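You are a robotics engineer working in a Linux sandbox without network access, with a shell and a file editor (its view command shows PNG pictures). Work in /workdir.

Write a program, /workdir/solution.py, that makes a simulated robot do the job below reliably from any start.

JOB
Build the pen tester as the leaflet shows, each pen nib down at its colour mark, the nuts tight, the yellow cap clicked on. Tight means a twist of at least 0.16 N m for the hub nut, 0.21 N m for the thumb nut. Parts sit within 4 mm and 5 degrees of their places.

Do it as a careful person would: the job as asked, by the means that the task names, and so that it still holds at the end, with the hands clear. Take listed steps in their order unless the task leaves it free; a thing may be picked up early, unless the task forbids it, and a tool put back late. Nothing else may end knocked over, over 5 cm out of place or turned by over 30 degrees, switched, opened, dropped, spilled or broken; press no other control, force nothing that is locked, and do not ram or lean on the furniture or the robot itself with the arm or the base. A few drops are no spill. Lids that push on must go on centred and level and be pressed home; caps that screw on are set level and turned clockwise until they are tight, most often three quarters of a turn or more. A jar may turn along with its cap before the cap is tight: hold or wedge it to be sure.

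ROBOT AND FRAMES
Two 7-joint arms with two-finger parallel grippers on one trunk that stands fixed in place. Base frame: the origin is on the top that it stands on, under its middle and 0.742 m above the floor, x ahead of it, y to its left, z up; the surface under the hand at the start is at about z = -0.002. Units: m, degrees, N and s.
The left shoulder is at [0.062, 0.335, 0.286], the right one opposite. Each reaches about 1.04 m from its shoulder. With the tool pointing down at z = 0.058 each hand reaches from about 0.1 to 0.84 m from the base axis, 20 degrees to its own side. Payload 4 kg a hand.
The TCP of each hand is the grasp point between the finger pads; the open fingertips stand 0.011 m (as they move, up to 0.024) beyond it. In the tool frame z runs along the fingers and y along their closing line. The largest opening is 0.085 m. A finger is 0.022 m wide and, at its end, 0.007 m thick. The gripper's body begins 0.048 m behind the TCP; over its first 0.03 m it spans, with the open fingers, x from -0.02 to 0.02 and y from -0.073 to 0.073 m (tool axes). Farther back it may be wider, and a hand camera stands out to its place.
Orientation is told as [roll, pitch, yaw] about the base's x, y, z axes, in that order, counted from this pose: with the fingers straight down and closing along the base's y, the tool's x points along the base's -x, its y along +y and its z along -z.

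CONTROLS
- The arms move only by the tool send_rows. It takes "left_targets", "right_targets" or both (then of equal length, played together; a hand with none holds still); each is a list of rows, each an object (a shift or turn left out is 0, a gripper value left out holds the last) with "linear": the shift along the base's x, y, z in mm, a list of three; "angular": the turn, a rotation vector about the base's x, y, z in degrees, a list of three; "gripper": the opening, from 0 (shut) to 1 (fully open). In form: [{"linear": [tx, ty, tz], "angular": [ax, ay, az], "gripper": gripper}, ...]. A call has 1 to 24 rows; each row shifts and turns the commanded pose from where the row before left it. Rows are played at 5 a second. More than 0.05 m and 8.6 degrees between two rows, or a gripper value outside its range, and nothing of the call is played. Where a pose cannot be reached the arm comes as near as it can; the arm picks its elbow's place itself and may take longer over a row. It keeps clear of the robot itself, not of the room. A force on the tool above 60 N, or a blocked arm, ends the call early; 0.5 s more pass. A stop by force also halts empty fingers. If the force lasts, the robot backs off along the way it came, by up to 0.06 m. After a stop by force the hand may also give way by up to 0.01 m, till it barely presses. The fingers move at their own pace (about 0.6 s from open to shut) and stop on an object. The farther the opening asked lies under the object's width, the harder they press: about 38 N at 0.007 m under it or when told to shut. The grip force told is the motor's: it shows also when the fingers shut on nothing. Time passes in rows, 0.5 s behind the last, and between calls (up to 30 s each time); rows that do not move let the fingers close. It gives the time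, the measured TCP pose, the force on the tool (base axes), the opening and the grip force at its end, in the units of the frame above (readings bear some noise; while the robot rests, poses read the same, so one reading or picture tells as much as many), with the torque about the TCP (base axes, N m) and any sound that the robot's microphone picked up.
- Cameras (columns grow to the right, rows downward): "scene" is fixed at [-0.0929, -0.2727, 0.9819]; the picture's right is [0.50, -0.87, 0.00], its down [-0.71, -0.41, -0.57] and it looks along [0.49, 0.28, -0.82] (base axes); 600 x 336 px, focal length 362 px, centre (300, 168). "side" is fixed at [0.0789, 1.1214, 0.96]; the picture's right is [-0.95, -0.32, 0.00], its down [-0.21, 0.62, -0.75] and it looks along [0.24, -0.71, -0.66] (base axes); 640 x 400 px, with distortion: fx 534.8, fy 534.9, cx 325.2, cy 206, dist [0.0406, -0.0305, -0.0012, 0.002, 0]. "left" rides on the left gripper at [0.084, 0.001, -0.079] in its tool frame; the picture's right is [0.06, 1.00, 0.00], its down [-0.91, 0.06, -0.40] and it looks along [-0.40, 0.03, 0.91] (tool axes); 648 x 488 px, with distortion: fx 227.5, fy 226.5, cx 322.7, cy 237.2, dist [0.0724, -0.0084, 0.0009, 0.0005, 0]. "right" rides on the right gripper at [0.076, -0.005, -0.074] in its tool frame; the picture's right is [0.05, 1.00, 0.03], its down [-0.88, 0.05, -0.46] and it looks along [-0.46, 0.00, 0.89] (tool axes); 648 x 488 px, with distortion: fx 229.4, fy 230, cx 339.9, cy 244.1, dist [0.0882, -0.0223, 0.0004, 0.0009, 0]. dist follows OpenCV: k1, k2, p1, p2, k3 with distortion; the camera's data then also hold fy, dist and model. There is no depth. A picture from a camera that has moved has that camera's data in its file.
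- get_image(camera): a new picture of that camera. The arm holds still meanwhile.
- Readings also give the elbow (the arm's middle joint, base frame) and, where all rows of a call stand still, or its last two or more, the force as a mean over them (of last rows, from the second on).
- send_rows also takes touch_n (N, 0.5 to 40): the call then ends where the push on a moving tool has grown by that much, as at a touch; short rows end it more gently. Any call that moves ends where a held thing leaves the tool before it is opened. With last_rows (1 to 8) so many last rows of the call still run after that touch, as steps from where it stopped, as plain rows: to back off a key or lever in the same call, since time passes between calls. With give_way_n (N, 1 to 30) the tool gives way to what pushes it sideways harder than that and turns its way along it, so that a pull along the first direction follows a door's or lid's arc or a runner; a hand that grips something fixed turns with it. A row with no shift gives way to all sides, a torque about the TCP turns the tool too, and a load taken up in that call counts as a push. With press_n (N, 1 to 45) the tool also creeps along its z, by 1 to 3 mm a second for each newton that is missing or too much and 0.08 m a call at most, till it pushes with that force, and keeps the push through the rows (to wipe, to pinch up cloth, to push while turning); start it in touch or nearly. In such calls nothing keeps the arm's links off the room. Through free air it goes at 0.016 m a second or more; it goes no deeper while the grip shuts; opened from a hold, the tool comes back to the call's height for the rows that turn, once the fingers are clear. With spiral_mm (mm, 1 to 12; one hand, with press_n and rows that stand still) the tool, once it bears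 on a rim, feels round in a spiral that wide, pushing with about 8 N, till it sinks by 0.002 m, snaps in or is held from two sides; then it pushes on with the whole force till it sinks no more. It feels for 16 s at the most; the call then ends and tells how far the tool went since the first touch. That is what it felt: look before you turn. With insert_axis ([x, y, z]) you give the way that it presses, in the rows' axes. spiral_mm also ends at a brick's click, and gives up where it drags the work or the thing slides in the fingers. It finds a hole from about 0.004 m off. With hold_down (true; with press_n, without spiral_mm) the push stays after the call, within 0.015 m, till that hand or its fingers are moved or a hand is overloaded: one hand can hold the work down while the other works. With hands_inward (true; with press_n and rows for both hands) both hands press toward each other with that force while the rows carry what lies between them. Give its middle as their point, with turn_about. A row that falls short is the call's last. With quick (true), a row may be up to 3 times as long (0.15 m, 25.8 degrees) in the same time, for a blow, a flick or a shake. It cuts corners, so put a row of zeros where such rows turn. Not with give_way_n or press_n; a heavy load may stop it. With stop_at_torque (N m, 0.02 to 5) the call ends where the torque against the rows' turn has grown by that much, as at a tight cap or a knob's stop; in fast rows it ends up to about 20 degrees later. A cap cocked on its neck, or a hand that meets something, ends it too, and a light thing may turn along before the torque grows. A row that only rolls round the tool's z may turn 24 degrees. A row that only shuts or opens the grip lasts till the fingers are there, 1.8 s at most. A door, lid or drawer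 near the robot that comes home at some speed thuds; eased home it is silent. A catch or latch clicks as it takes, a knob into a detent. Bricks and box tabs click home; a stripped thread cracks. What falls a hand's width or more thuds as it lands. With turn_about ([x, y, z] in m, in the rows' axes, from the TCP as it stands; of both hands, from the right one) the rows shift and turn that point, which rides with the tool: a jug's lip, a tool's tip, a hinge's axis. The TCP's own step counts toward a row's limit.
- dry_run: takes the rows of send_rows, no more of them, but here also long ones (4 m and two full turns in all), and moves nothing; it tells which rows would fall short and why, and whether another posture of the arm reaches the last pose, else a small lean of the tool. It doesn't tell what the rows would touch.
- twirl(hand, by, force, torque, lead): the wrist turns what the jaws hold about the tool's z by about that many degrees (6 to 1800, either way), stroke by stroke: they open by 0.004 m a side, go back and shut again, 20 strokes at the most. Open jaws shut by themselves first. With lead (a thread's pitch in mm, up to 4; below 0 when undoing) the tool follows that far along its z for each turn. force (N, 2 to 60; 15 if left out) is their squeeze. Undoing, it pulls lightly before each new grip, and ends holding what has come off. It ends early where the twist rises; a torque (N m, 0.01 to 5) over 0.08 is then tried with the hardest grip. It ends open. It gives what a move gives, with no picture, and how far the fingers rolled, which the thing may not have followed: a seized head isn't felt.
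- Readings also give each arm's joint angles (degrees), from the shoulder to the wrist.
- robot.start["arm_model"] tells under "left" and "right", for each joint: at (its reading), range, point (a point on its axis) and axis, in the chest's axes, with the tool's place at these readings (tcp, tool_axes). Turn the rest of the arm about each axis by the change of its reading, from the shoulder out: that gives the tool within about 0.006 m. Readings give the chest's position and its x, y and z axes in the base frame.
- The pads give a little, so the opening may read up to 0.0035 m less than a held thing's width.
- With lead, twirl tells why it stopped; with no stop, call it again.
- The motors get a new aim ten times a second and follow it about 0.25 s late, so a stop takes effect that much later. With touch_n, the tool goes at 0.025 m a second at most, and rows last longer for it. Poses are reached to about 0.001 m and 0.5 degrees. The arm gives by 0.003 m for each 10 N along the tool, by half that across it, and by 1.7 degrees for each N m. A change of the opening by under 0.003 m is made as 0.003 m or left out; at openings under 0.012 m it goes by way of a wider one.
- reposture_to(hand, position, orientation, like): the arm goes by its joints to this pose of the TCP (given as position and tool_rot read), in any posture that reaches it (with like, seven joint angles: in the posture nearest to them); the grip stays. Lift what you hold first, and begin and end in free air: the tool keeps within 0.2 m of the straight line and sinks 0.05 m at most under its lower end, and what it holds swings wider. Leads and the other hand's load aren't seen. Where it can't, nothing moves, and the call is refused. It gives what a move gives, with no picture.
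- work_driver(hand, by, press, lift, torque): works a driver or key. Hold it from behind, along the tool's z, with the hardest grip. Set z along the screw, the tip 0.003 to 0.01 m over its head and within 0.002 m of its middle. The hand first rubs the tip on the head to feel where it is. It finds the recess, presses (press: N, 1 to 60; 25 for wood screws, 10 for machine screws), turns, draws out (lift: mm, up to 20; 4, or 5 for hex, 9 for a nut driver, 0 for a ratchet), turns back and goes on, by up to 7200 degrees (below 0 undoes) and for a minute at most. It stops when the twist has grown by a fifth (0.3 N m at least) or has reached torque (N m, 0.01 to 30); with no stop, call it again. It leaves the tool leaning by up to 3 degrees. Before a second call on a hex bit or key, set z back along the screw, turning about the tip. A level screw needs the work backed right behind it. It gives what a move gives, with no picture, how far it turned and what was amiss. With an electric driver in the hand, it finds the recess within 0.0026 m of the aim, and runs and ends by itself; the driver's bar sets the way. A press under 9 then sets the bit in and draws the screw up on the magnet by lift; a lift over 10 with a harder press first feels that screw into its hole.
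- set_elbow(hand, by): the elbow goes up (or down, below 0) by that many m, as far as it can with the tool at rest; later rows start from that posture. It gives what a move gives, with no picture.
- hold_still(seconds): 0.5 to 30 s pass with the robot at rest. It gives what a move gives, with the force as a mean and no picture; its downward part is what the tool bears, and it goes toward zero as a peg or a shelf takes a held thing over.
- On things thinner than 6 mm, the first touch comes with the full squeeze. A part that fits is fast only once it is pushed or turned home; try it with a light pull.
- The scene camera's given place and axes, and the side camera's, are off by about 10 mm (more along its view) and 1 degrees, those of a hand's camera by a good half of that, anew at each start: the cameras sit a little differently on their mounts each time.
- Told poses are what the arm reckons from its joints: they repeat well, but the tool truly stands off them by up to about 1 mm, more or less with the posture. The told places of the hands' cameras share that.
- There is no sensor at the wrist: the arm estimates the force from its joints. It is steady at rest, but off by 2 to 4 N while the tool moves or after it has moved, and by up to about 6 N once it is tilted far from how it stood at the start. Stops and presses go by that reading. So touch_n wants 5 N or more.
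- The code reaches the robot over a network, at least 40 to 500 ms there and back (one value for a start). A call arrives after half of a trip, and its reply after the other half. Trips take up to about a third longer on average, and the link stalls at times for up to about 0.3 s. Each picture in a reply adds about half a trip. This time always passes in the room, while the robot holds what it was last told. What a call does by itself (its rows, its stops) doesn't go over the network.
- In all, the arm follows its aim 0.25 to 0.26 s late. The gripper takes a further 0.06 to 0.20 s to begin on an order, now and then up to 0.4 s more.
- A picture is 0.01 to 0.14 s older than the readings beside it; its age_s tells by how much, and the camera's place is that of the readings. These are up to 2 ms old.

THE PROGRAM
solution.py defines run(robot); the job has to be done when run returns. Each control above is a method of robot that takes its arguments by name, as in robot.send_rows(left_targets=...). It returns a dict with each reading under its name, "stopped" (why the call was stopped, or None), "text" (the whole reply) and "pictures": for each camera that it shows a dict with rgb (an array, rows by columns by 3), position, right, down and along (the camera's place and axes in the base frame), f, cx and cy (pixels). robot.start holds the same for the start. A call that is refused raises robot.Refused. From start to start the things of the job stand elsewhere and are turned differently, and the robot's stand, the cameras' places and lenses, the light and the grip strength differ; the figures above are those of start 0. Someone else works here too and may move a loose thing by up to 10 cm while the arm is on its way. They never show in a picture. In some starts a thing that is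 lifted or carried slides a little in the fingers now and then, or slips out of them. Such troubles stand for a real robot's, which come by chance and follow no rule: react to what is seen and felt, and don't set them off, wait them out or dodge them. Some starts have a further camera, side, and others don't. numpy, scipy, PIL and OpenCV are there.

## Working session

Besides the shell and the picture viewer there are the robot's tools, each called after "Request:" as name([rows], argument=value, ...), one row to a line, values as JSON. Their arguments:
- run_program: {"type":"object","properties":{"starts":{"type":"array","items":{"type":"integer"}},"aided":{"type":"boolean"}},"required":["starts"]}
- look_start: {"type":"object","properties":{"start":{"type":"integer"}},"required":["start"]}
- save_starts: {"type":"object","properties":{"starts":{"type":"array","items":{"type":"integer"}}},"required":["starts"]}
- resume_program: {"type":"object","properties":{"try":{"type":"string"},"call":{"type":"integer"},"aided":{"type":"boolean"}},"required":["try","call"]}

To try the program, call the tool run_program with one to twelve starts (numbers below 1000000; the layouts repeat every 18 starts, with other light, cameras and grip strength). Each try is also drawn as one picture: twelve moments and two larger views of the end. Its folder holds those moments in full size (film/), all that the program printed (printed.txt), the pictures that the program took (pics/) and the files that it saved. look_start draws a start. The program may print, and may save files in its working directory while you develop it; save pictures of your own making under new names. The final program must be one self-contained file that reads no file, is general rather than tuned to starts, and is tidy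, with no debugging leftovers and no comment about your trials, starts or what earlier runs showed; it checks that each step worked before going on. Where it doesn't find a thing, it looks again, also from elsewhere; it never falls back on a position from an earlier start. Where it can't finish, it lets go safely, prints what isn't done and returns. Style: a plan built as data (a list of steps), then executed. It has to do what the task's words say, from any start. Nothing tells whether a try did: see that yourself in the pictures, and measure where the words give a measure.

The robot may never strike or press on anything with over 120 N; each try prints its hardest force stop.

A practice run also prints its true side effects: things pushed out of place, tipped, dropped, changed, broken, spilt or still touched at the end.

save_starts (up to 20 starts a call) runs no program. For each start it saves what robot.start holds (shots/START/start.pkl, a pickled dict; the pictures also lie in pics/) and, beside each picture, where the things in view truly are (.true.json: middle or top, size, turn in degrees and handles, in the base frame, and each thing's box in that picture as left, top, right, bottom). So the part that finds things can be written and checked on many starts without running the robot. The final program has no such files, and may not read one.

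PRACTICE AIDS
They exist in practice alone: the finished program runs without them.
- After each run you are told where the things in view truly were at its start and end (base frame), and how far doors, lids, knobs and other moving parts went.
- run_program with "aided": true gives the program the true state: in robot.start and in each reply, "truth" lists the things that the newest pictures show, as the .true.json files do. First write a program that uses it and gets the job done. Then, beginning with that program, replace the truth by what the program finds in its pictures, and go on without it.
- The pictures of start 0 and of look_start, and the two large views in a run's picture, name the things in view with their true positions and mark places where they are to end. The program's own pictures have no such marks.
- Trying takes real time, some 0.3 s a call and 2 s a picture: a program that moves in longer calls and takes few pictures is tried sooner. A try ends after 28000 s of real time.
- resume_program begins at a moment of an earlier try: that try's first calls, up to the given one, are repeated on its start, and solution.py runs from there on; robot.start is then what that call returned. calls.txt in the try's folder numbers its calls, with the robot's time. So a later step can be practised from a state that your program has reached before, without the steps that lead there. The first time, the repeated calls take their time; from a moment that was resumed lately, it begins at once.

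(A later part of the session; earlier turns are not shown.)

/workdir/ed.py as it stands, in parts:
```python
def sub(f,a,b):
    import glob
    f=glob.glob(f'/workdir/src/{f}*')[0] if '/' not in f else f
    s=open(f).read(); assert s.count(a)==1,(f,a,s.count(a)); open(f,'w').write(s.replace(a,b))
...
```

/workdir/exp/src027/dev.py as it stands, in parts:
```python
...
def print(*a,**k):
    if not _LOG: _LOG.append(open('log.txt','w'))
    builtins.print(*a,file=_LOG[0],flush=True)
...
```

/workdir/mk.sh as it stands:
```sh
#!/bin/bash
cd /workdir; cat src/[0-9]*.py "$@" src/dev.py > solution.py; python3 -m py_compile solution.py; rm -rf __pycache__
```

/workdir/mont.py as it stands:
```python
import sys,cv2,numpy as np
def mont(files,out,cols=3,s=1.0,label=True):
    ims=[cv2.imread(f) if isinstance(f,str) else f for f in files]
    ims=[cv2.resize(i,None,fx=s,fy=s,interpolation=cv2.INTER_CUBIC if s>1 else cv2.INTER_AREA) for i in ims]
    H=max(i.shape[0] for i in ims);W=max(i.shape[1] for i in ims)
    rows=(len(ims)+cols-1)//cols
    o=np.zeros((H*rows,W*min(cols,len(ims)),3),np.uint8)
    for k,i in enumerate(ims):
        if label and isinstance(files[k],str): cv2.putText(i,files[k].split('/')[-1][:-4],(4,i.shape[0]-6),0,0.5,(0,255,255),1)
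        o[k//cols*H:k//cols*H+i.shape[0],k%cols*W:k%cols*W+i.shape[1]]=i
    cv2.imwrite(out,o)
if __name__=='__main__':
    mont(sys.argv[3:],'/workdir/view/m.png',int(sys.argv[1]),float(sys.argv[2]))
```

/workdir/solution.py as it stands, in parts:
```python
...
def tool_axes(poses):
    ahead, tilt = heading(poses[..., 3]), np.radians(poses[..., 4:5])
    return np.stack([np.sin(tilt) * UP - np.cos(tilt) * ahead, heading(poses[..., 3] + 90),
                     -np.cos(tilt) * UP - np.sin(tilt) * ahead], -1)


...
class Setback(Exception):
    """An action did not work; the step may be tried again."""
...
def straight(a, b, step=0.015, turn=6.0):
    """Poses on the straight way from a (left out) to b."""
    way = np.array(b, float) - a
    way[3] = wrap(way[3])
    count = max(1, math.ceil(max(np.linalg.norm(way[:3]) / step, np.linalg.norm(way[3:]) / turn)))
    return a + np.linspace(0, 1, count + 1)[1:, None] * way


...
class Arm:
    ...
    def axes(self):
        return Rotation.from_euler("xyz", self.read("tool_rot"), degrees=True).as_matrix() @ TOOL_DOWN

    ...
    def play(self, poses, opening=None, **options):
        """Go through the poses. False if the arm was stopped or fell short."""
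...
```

View /workdir/view/a.png

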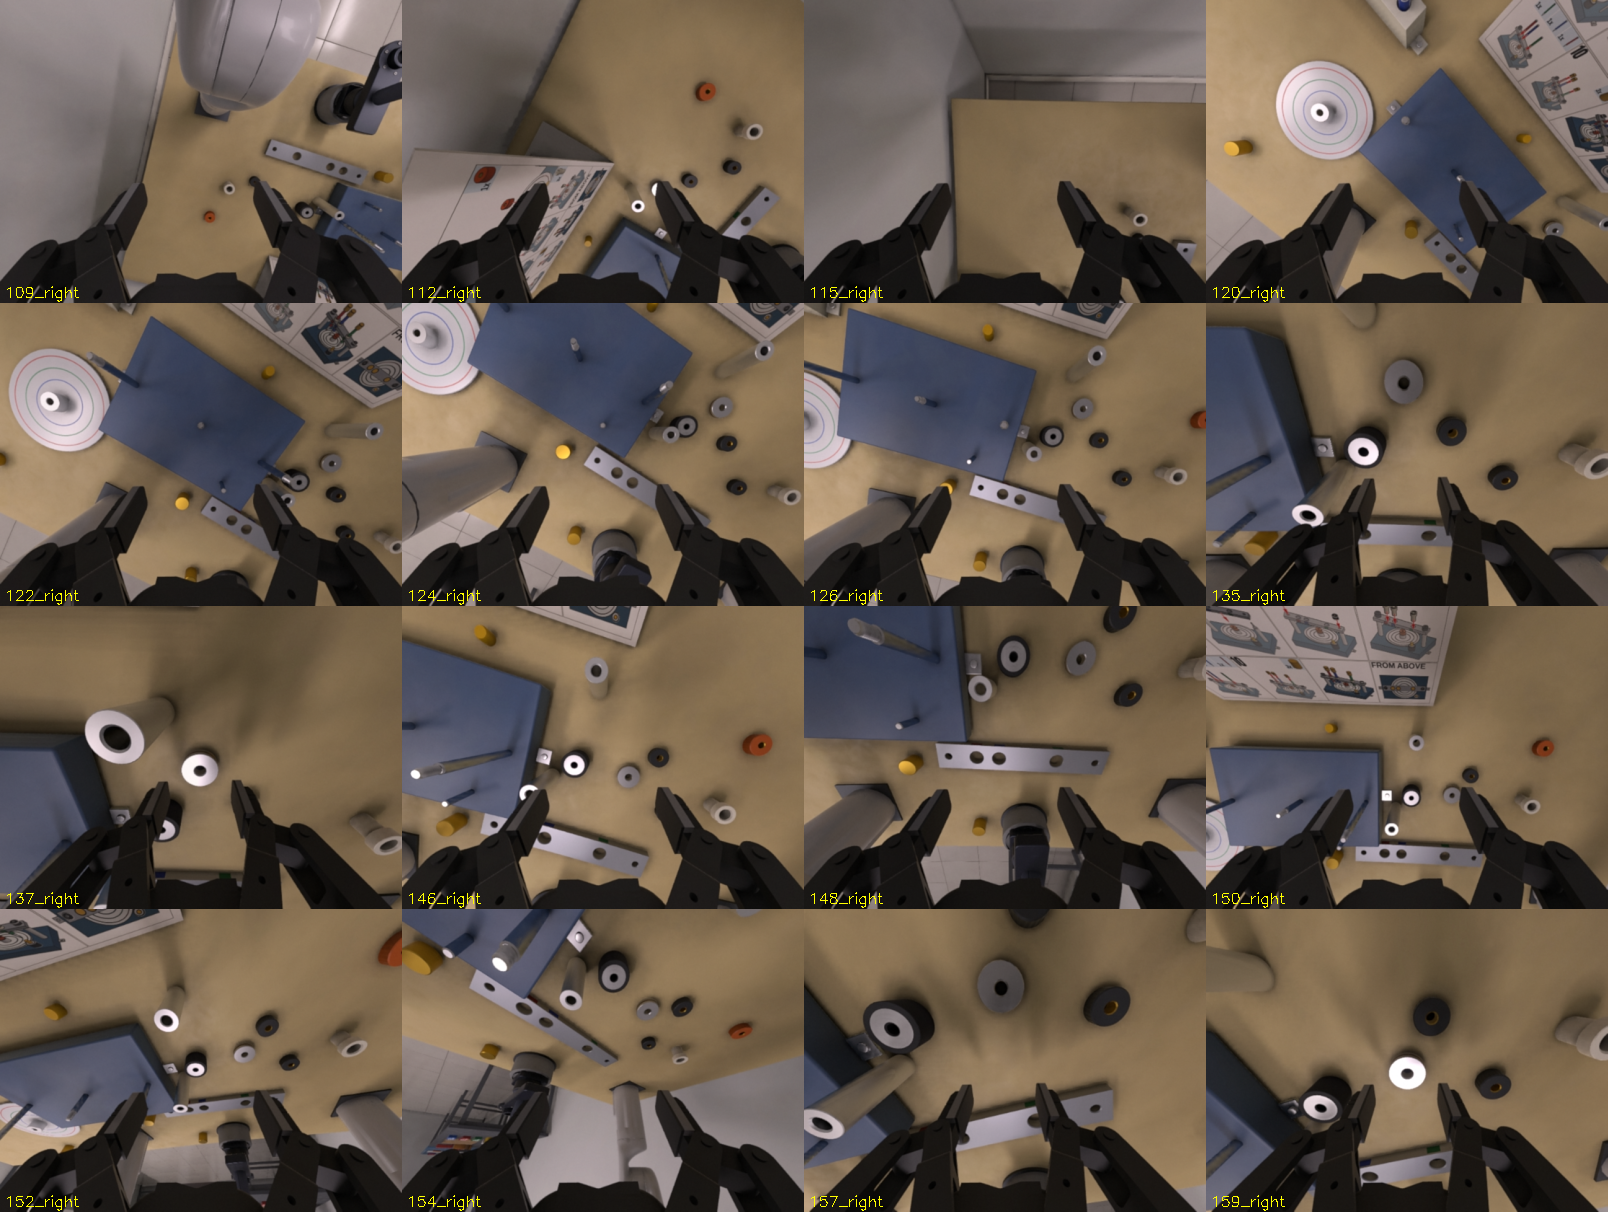

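View /workdir/view/m.png

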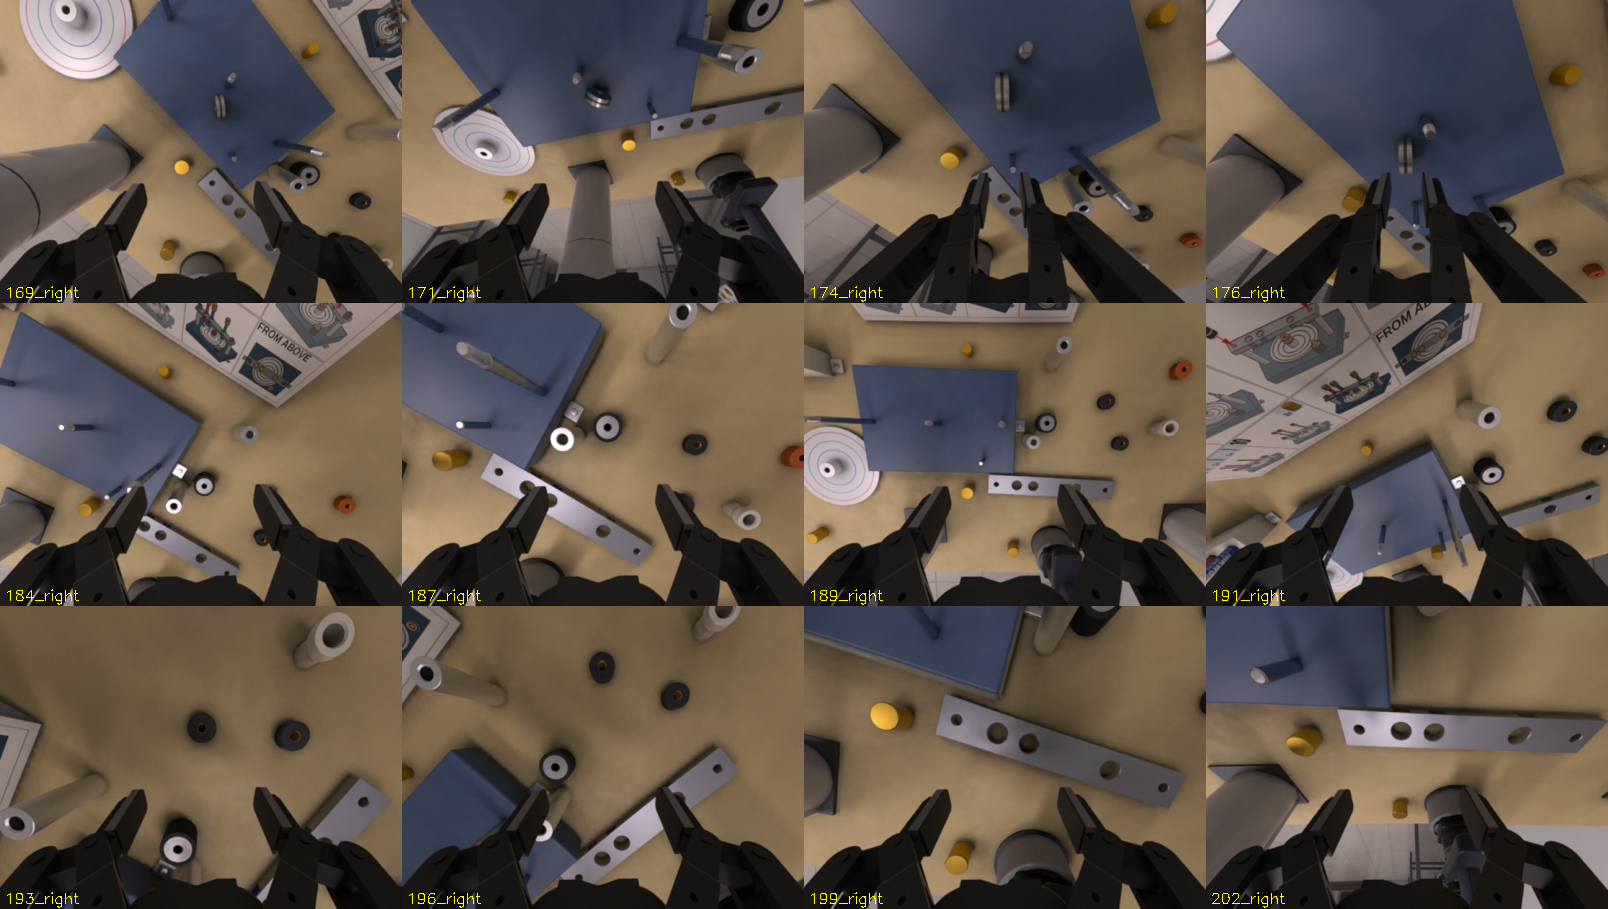

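```bash
cd /workdir && cat src/50_crew.py
```

```text
# ---------------------------------------------------------------------------
# Both arms at the bench: getting about and looking
# ---------------------------------------------------------------------------

def effort(hand, start, poses):
    """Roughly the seconds that the arm needs to get to each pose."""
    return np.abs(posture(hand, poses)[0] - posture(hand, start)[0]).max(-1) / 40


class Crew:
    """The two arms. One works while the other waits out of its way."""

    def __init__(self, robot):
        self.arms = sorted((Arm(robot, hand) for hand in SIDE), key=lambda arm: SIDE[arm.hand] * arm.pose[1])
        self.active, self.bench, self.headroom, self.tries, self.dead_ends = None, None, 0.0, 0, []

    def variety(self, shape):
        """Random extra costs, by which a repeated step is done in another way."""
        return np.random.default_rng(self.tries).uniform(0, min(self.tries, 3), shape)

    def other(self, arm):
        return self.arms[arm is self.arms[0]]

    def body(self, arm):
        elbow, wrist = arm.read("elbow"), backed(arm.pose, WRIST_TO_TCP)[:3]
        return [Solid.rod(SHOULDER[arm.hand], elbow, 0.065), Solid.rod(elbow, wrist, 0.07),
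                Solid.rod(backed(arm.pose, 0.37)[:3], backed(arm.pose, -0.03)[:3], 0.11)]

    def room(self, *left_out):
        """What an arm keeps away from; the headroom is left over the whole table for parts that are not yet found."""
        return self.bench.solids(*left_out) + [self.bench.ground(self.headroom)]

    def use(self, arm):
        """Make room for this arm by drawing the other one back to its own side."""
        idle = self.other(arm)
        if self.active is not arm:
            twist = np.clip(to_polar(idle.hand, idle.pose)[3], -100, 100)
            rests = from_polar(idle.hand, [(SIDE[idle.hand] * out, radius, 0.37, turn, 0)
                                           for out in (75, 100, 50, 125, 25, 0, -20)
                                           for turn in (twist, 0) for radius in (0.25, 0.22)])
            self.travel(idle, rests[self.gaps(idle, rests, idle.balls(), self.room()) > 0.045])
            idle.waiting = self.body(idle)
        self.active = arm

    def gaps(self, arm, poses, balls, solids):
        """The clearance at each pose, or -1 where the joints cannot take it."""
        gaps = np.full(len(poses), -1.0)
        able = posture(arm.hand, poses)[3] > 0
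        if able.any():
            gaps[able] = clearance(*arm_balls(arm.hand, poses[able], balls), solids + self.other(arm).waiting)
        return gaps

    def travel(self, arm, goals, opening=None):
        """Go to one of these poses, with the wrist the right way round."""
        if arm.flipped:
            with contextlib.suppress(Setback):
                self.turn_wrist_back(arm)
        self.drive(arm, goals, opening)

    def turn_wrist_back(self, arm):
        """This is done in open air, since the hand swings far out meanwhile."""
        twist = to_polar(arm.hand, arm.pose)[3]
        air = from_polar(arm.hand, [(out, radius, 0.42, twist, 0)
                                    for out in (0, 20, -20, 40, -40, 60, -60) for radius in (0.4, 0.3, 0.5)])
        gaps = clearance(air[:, None, :3], FLIP_ROOM, self.bench.walls() + self.bench.leaflet)
        self.drive(arm, air[gaps > 0])
        arm.reposture()

    def drive(self, arm, goals, opening=None):
        """Go to the first of these poses that has a clear route."""
        body = self.body(self.other(arm))
        solids = self.room() + body
        balls = arm.balls() if opening is None else np.concatenate([arm.balls(), hand_balls(opening)])
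        free = (goal for goal in goals if clearance(*arm_balls(arm.hand, goal, balls), body)[0] > 0)
        ways = [Way(arm.hand, arm.pose, goal, balls, solids) for goal in itertools.islice(free, 6)]
        level = min if arm.held else max
        for route in itertools.chain((way.plain(level(way.ends[:, 2])) for way in ways),
                                     (way.winding(arm.trail) for way in ways[:2])):
            if route is not None:
                return arm.follow(route, solids, opening)
        self.dead_ends += [(arm, goal) for goal in goals[:1]]
        raise Setback("there is no clear way for the arm")

    def send_either(self, poses, costs, opening):
        """Bring whichever arm suits best to one of the poses, which have a cost for both arms or for each."""
        costs = costs + [np.where(self.gaps(arm, poses, arm.balls(), self.room()) > 0.035,
                                  effort(arm.hand, arm.pose, poses) + 6 * (arm is not self.active), np.inf)
                         for arm in self.arms]
        best = costs.min(1).argmin()
        if np.isinf(costs[best].min()):
            raise Setback("no hand gets to that place")
        self.use(self.arms[best])
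        order = np.argsort(costs[best])[:np.isfinite(costs[best]).sum()]
        self.travel(self.active, poses[order[::3]], opening)
        return self.active

    def look_round(self, station):
        """Pictures from high up near the robot, while each hand turns and nods on the spot."""
        def pose(arm, twist, tilt):
            centre = station * np.array([1, SIDE[arm.hand], 1])
            return pose_for(centre, [0, 0, -0.15], wrap(bearing(centre - SHOULDER[arm.hand]) + 180 + twist), tilt)

        views, ends, self.active = [], {}, None
        for arm in self.arms:
            if self.bench:
                with contextlib.suppress(Setback):
                    self.travel(arm, [pose(arm, twist, 0) for twist in (100, -100)])
            if arm.pose[2] < 0.35:
                arm.line(shifted(arm.pose, (0.36 - arm.pose[2]) * UP), 0.03)
            twist = to_polar(arm.hand, arm.pose)[3]
            ends[arm] = math.copysign(140, twist)
            stops = np.array([to_polar(arm.hand, on) for on in np.linspace(arm.pose, pose(arm, ends[arm], 0), 5)])
            stops[:, 3] = np.linspace(twist, ends[arm], 5)
            arm.follow(swing(arm.hand, stops), [])
        for arm in self.arms:
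            views.append(arm.picture())
            for twist, tilt in zip(np.linspace(ends[arm], -ends[arm], 7)[1:], (24, -12, 24, -12, 24, 0)):
                arm.follow(swing(arm.hand, [to_polar(arm.hand, p) for p in (arm.pose, pose(arm, twist, tilt))]), [])
                views.append(arm.picture())
        return views

    def look_at(self, point, distance, side=UP, earlier=()):
        """A picture of the point from about that far and that side, from elsewhere than the earlier views."""
        yaws, tilts = (a.ravel() for a in np.meshgrid(np.arange(0, 360, 15), (-30, -15, 0, 15, 30, 45)))
        poses = np.concatenate([pose_for(point, CAMERA + far * distance * turned(0, off)[:, 2], yaws, tilts)
                                for off in (5, -15) for far in (1.0, 1.3)])
        eyes = poses[:, :3] + tool_axes(poses) @ CAMERA
        cost = 8 * np.linalg.norm(unit(eyes - point) - unit(side), axis=1) + 20 * np.linalg.norm(eyes - point, axis=1)
        for view in earlier:
            cost += 20 * np.maximum(0, 0.5 - np.linalg.norm(eyes - view.eye, axis=1) / distance)
        cost += 20 * hidden(eyes, point, [s for s in self.bench.solids() if s.distance(point) > 0.002])
        return self.send_either(poses, cost, FULL_OPENING).picture()

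    def peek(self, arm, pose, part, opening=None):
        """A picture of the part from nearly above, with the hand near the pose and turned as it is there."""
        shifts = np.array(list(itertools.product(np.arange(0, 0.21, 0.02), (0, -0.03, 0.03, -0.07, 0.07),
                                                 (0.005, 0.03, 0.06, 0.1))))
        poses = np.concatenate([shifted(np.tile([*pose[:4], tilt], (len(shifts), 1)), shifts @ turned(pose[3]).T)
                                for tilt in (pose[4], pose[4] / 3)])
        axes, points = tool_axes(poses), part.spots()
        eyes, in_tool = poses[:, :3] + axes @ CAMERA, (points - poses[:, None, :3]) @ axes
        in_hand = [Solid((0, 0, -0.03), (0.014, 0.07, 0.056)), *(arm.held.solids(0.005) if arm.held else ())]
        unseen = (hidden(eyes[:, None], points, self.bench.solids(part)) | hidden(CAMERA, in_tool, in_hand)
                  | (unit(in_tool - CAMERA) @ turned(0, -25)[:, 2] < 0.78))
        gaps = self.gaps(arm, poses, hand_balls(opening) if opening else arm.balls(), self.room())
        cost = (3 * unseen.mean(1) + np.linalg.norm(unit(eyes - part.middle) - UP, axis=1)
                + 4 * np.linalg.norm(poses[:, :3] - pose[:3], axis=1) + 0.01 * np.abs(poses[:, 4] - pose[4])
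                + 0.003 / np.maximum(gaps, 0.001))
        self.travel(arm, poses[gaps > 0.002][np.argsort(cost[gaps > 0.002])], opening)
        return arm.picture()

    def tour(self, cells, distance, earlier=()):
        """Pictures that show each of the cells from close by, and from elsewhere than the earlier ones."""
        views = []
        while len(cells):
            arm = self.active or self.arms[1]
            crowd = (np.linalg.norm(cells[:, None] - cells, axis=-1) < 0.5 * distance).sum(1)
            far = np.linalg.norm((cells - arm.pose[:3])[:, :2], axis=1) + (SIDE[arm.hand] * cells[:, 1] < 0)
            target = cells[np.argmax(crowd / (0.2 + far) ** 3)]
            seen = np.linalg.norm(cells - target, axis=1) < 0.25 * distance
            with contextlib.suppress(Setback):
                view = self.look_at(target, distance, earlier=[*earlier, *views])
                views.append(view)
                seen |= (view.shows(cells) & ~hidden(view.eye, cells, self.bench.solids())
                         & (np.linalg.norm(cells - view.eye, axis=1) < 1.4 * distance))
            cells = cells[~seen]
        return views
```

```bash
cd /workdir && cat src/30_arm.py
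```

```text
# ---------------------------------------------------------------------------
# Moving one arm
# ---------------------------------------------------------------------------

class Setback(Exception):
    """An action did not work; the step may be tried again."""


class Impasse(Setback):
    """Something stands in the job's way that another try will hardly mend."""


class Refusal(Setback):
    """The robot refused a call, and nothing moved."""


def straight(a, b, step=0.015, turn=6.0):
    """Poses on the straight way from a (left out) to b."""
    way = np.array(b, float) - a
    way[3] = wrap(way[3])
    count = max(1, math.ceil(max(np.linalg.norm(way[:3]) / step, np.linalg.norm(way[3:]) / turn)))
    return a + np.linspace(0, 1, count + 1)[1:, None] * way


def to_polar(hand, pose):
    """A pose as seen from the shoulder: bearing, radius, height, the wrist's twist and tilt."""
    out = pose[:3] - SHOULDER[hand]
    twist = wrap(pose[3] - bearing(out) - 180)
    joint = -SIDE[hand] * posture(hand, pose)[0][6]
    return np.array([bearing(out), np.hypot(*out[:2]), pose[2], joint + wrap(twist - joint), pose[4]])


def from_polar(hand, polar):
    poses = np.array(polar, float)
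    poses[..., 3] = wrap(poses[..., 3] + poses[..., 0] + 180)
    poses[..., :2] = (SHOULDER[hand] + poses[..., 1:2] * heading(poses[..., 0]))[..., :2]
    return poses


def swing(hand, stops, fineness=1):
    """Poses through the given polar stops, close enough together to be played as rows."""
    poses = []
    for a, b in itertools.pairwise(np.array(stops, float)):
        way = b - a
        length = math.hypot(math.radians(way[0]) * max(a[1], b[1]), way[1], way[2])
        turn = max(math.hypot(way[0] + way[3], way[4]), abs(way[0]), abs(way[3]))
        count = max(not poses, math.ceil(fineness * max(length / 0.035, turn / 8.0) - 1e-6))
        poses.append(from_polar(hand, a + np.linspace(0, 1, count + 1)[1:, None] * way))
    return np.concatenate(poses)


class Way:
    """The search for a route of one arm from one pose to another."""

    SPAN = np.array([40, 0.2, 0.2, 90, 25])

    def __init__(self, hand, start, goal, balls, solids):
        self.hand, self.balls, self.solids, self.ends = hand, balls, solids, np.array([start, goal])
        self.first, self.last = to_polar(hand, start), to_polar(hand, goal)
        self.end_gaps = clearance(*arm_balls(hand, self.ends, balls), solids)
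        self.least_slack = min(0.0, posture(hand, self.ends)[3].min()) - 1.0

    def clear(self, stops, share):
        """Whether the stops can be passed with that share of the travel gap, or less near a tight end."""
        poses = swing(self.hand, stops, 3)
        if posture(self.hand, poses)[3].min() < self.least_slack:
            return False
        away = np.linalg.norm((poses[:, None] - self.ends)[..., :3], axis=-1)
        near_ends = self.end_gaps - (1 - 0.8 * share) * np.abs(self.end_gaps) + 0.1 * share * away - 0.0005
        gaps = clearance(*arm_balls(self.hand, poses, self.balls), self.solids, TRAVEL_GAP)
        return (gaps >= np.minimum(share * TRAVEL_GAP, near_ends.min(1))).all()

    def plain(self, lowest):
        """The lowest clear route that goes up, across at `lowest` or higher, and down."""
        for share, height in itertools.product((1.0, 0.5), np.arange(lowest, max(0.47, lowest + 0.01), 0.03)):
            up, over = (np.array([*p[:2], max(p[2], height), *p[3:]]) for p in (self.first, self.last))
            vias = [[], [[*up[:3], *over[3:]]], [[*over[:3], *up[3:]]]]
            vias += [[[p[0], radius, *p[2:4], 0] for p in (up, over)] for radius in (0.3, 0.42) if share < 1]
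            for via in vias:
                if self.clear(stops := [self.first, up, *via, over, self.last], share):
                    return swing(self.hand, stops)
        return None

    def winding(self, trail):
        """A route out of tight corners: two random trees grow together, from the goal and from the way that led in."""
        rng, trees = np.random.default_rng(0), ([[self.first]], [[self.last]])
        for stop in (to_polar(self.hand, pose) for pose in trail[::-1]):
            if not self.clear([trees[0][-1][-1], stop], 0.5):
                break
            trees[0].append([*trees[0][-1], stop])

        def nearest(tree, stop):
            return tree[np.linalg.norm(([path[-1] for path in tree] - stop) / self.SPAN, axis=1).argmin()]

        for side in 800 * (0, 1):
            aim = rng.uniform(np.minimum(self.first, self.last) - self.SPAN,
                              np.maximum(self.first, self.last) + self.SPAN)
            path = nearest(trees[side], aim)
            way = unit((aim - path[-1]) / self.SPAN * (rng.random(5) < 0.6))
            stop = path[-1] + self.SPAN * way * rng.uniform(0.05, 0.6)
            if self.clear([path[-1], stop], 0.5):
                trees[side].append([*path, stop])
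                rest = nearest(trees[1 - side], stop)
                if self.clear([stop, rest[-1]], 0.5):
                    return swing(self.hand, self.shortened([*path, stop, *rest[::-1]][::1 - 2 * side]))
        return None

    def shortened(self, stops):
        if len(stops) < 3:
            return stops
        skip = next((n for n in range(len(stops) - 1, 1, -1) if self.clear([stops[0], stops[n]], 0.5)), 1)
        return [stops[0], *self.shortened(stops[skip:])]


class Arm:
    """One arm.

    `pose` is where it was last told to be, `held` the part in its fingers, in the tool frame, and `waiting`
    the room that it takes up while the other arm works.
    """

    def __init__(self, robot, hand):
        self.robot, self.hand, self.reply = robot, hand, robot.start
        self.camera_fix, self.table_tone = np.zeros(6), np.zeros(3, np.float32)
        self.held, self.heard, self.trail, self.waiting = None, [], [], [waiting_arm(hand)]
        self.resync()

    def read(self, name):
        return np.array(self.reply[f"{self.hand}_{name}"], float)

    @property
    def position(self):
        return self.read("position")

    @property
    def axes(self):
        return Rotation.from_euler("xyz", self.read("tool_rot"), degrees=True).as_matrix() @ TOOL_DOWN

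    @property
    def opening(self):
        return float(self.read("grip_width"))

    @property
    def flipped(self):
        return self.read("joint angles")[5] < -20

    def balls(self):
        return np.concatenate([hand_balls(self.opening), *([self.held.balls()] if self.held else [])])

    def to_room(self, part):
        return part.put(self.position + self.axes @ part.top, self.axes @ part.axes)

    def to_tool(self, part):
        return part.put((part.top - self.position) @ self.axes, self.axes.T @ part.axes)

    def spans(self, width):
        """Whether the fingers stand as they do on a part of that width."""
        return -0.0045 < self.opening - width < 0.003

    def resync(self):
        """Take the measured pose for the commanded one, as after a call that stopped by itself."""
        _, tilt, yaw = self.read("tool_rot")
        self.pose, self.aim_axes = np.array([*self.position, yaw, tilt]), self.axes

    def call(self, name, **arguments):
        try:
            self.reply = getattr(self.robot, name)(**arguments)
        except self.robot.Refused as refusal:
            raise Refusal(f"{name} was refused: {refusal}") from None
        self.heard.append(str(self.reply.get("heard")))
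        if self.held and self.opening < self.held.width - 0.005:
            self.resync()
            raise Setback(f"the {self.held.kind} slipped out of the fingers")

    def send(self, rows, **options):
        self.call("send_rows", **{f"{self.hand}_targets": rows}, **options)

    def rows_to(self, poses):
        """Rows in whole tenths of a millimetre, which is as finely as the robot takes them."""
        places = (1000 * np.concatenate([self.pose[None, :3], poses[:, :3]])).round(1)
        rows, aim = [], Rotation.from_matrix(self.aim_axes)
        for shift, axes in zip(np.diff(places, axis=0), tool_axes(poses)):
            turn = (Rotation.from_matrix(axes) * aim.inv()).as_rotvec(degrees=True).round(2)
            aim = Rotation.from_rotvec(turn, degrees=True) * aim
            rows.append({"linear": shift.round(1).tolist(), "angular": turn.tolist()})
        return rows

    def level(self):
        """Undo the roll that a stopped move may have left."""
        roll = Rotation.from_matrix(tool_axes(self.pose) @ self.aim_axes.T).as_rotvec(degrees=True)
        if np.linalg.norm(roll) > 2:
            count = math.ceil(np.linalg.norm(roll) / 8)
            self.send([{"angular": (roll / count).tolist()}] * count)
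            self.resync()

    def play(self, poses, opening=None, **options):
        """Go through the poses. False if the arm was stopped or fell short."""
        self.level()
        for first in range(0, len(poses), 24):
            part = poses[first:first + 24]
            rows = self.rows_to(part)
            if opening is not None and first == 0:
                rows[0]["gripper"] = min(1.0, opening / FULL_OPENING)
            self.send(rows, **options)
            if not self.arrived(part[-1]):
                return False
        return True

    def arrived(self, pose):
        if self.reply["stopped"] or np.linalg.norm(self.position - pose[:3]) > 0.006:
            self.resync()
            return False
        self.pose, self.aim_axes = pose.copy(), tool_axes(pose)
        return True

    def line(self, pose, step=0.015, **options):
        return self.play(straight(self.pose, pose, step), **options)

    def glide(self, pose, step=0.01):
        """Go straight to a pose in free air, where the measured pose shows what is commanded."""
        self.line(pose, step)
        self.resync()

    def set_opening(self, opening):
        self.send([{"gripper": min(1.0, opening / FULL_OPENING)}])

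    def press(self, force, **options):
        self.send([{}] * 5, press_n=force, insert_axis=[0.0, 0.0, -1.0], **options)
        self.resync()

    def let_go(self, width):
        self.held = None
        self.set_opening(max(self.opening + 0.004, width + 0.01))
        self.glide(backed(self.pose, APPROACH))

    def reposture(self):
        """Take the elbow-up posture at the present pose, if the robot finds a way there."""
        with contextlib.suppress(Refusal):
            self.call("reposture_to", hand=self.hand, position=self.pose[:3].tolist(),
                      orientation=[0.0, float(self.pose[4]), float(wrap(self.pose[3]))],
                      like=posture(self.hand, self.pose)[0].tolist())
            if not self.arrived(self.pose):
                raise Setback("the arm was stopped on its way")

    def raise_elbow(self, solids, leeway):
        """Turning swings the elbow out. Past the leeway, put it back up if the hand has room to sway meanwhile."""
        (joints, elbow, _, slack), now = posture(self.hand, self.pose), self.read("joint angles")
        astray = np.abs(joints - now).max() >= 30 or np.linalg.norm(elbow - self.read("elbow")) >= leeway
        if astray and slack > 0 and not self.flipped:
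            gaps = clearance(*swayed_balls(self.hand, self.pose, now, self.balls()), solids)
            if gaps.min() > np.clip(0.7 * gaps[0], 0.007, 0.015):
                self.reposture()

    def follow(self, route, solids, opening=None):
        """Go along a route in legs so short that the elbow cannot stray into anything."""
        route = self.trail = np.array([self.pose, *route])
        room = elbow_room(self.hand, route, solids)
        turns = np.abs(wrap(np.diff(posture(self.hand, route)[0][:, [0, 6]], axis=0))).sum(1).cumsum()
        legs = math.ceil(ELBOW_STRAY * turns[-1] / (0.7 * room) + 1e-6)
        for leg in filter(len, np.split(route, 1 + np.searchsorted(turns, np.arange(1, legs) * turns[-1] / legs))):
            self.raise_elbow(solids, room - ELBOW_STRAY * turns[-1] / legs)
            if not self.play(leg, opening):
                raise Setback("the arm was stopped on its way")
            if np.linalg.norm(self.position - self.pose[:3]) > 0.002:
                self.resync()
        self.raise_elbow(solids, room)

    def picture(self):
        view = View(self.robot.get_image(camera=self.hand)["pictures"][self.hand], self); view.n = REC.n; return view  # DEV
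        return View(self.robot.get_image(camera=self.hand)["pictures"][self.hand], self)
```

```bash
cd /workdir && cp -r src exp/src033 && cat ed.py && python3 - <<'E'
from ed import *
sub('30', '''            if not self.play(leg, opening):
                raise Setback("the arm was stopped on its way")
            if np.linalg''', '''            if not self.play(self.paced(leg), opening):
                raise Setback("the arm was stopped on its way")
            if np.linalg''')
sub('30', '''    def follow(self, route, solids, opening=None):''', '''    def paced(self, poses):
        """A part on its side is carried slowly, since it would roll on at the hand's speed if it fell."""
        if not self.held or np.abs(tool_axes(poses)[:, 2] @ self.held.axes[:, 2]).min() > 0.7:
            return poses
        return np.concatenate([straight(a, b, 0.009) for a, b in itertools.pairwise([self.pose, *poses])])

    def follow(self, route, solids, opening=None):''')
E
./mk.sh; grep -n "def paced" -A6 solution.py
```

```text
def sub(f,a,b):
    import glob
    f=glob.glob(f'/workdir/src/{f}*')[0] if '/' not in f else f
    s=open(f).read(); assert s.count(a)==1,(f,a,s.count(a)); open(f,'w').write(s.replace(a,b))
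def redef(f,name,new):
    """replace a whole def (function or method) by name"""
    import glob,re
    f=glob.glob(f'/workdir/src/{f}*')[0]; L=open(f).read().split('\n')
    i=[k for k,l in enumerate(L) if re.match(rf'\s*def {name}\(',l)]; assert len(i)==1,(name,i); i=i[0]
    ind=len(L[i])-len(L[i].lstrip()); j=i+1
    while j<len(L) and (not L[j].strip() or len(L[j])-len(L[j].lstrip())>ind): j+=1
    while not L[j-1].strip(): j-=1
    if not new: j+=1+(ind==0)
    open(f,'w').write('\n'.join(L[:i]+(new.strip('\n').split('\n') if new else [])+L[j:]))
795:    def paced(self, poses):
796-        """A part on its side is carried slowly, since it would roll on at the hand's speed if it fell."""
797-        if not self.held or np.abs(tool_axes(poses)[:, 2] @ self.held.axes[:, 2]).min() > 0.7:
798-            return poses
799-        return np.concatenate([straight(a, b, 0.009) for a, b in itertools.pairwise([self.pose, *poses])])
800-
801-    def follow(self, route, solids, opening=None):
```

```bash
cd /workdir && python3 - <<'E'
import cv2,numpy as np,glob
ims=[]
for s in (104,105,106,107,108,109,110,112):
    f=sorted(glob.glob(f'runs/033_start{s}/film/*.png'))[-1]
    i=cv2.imread(f); print(i.shape)
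    cv2.putText(i,str(s),(5,20),0,0.7,(0,0,255),2); ims.append(i)
from mont import mont
mont(ims,'view/a.png',3,1.0)
E
```

```text
(400, 640, 3)
(400, 640, 3)
(400, 640, 3)
(400, 640, 3)
(400, 640, 3)
(400, 640, 3)
(400, 640, 3)
(400, 640, 3)
```

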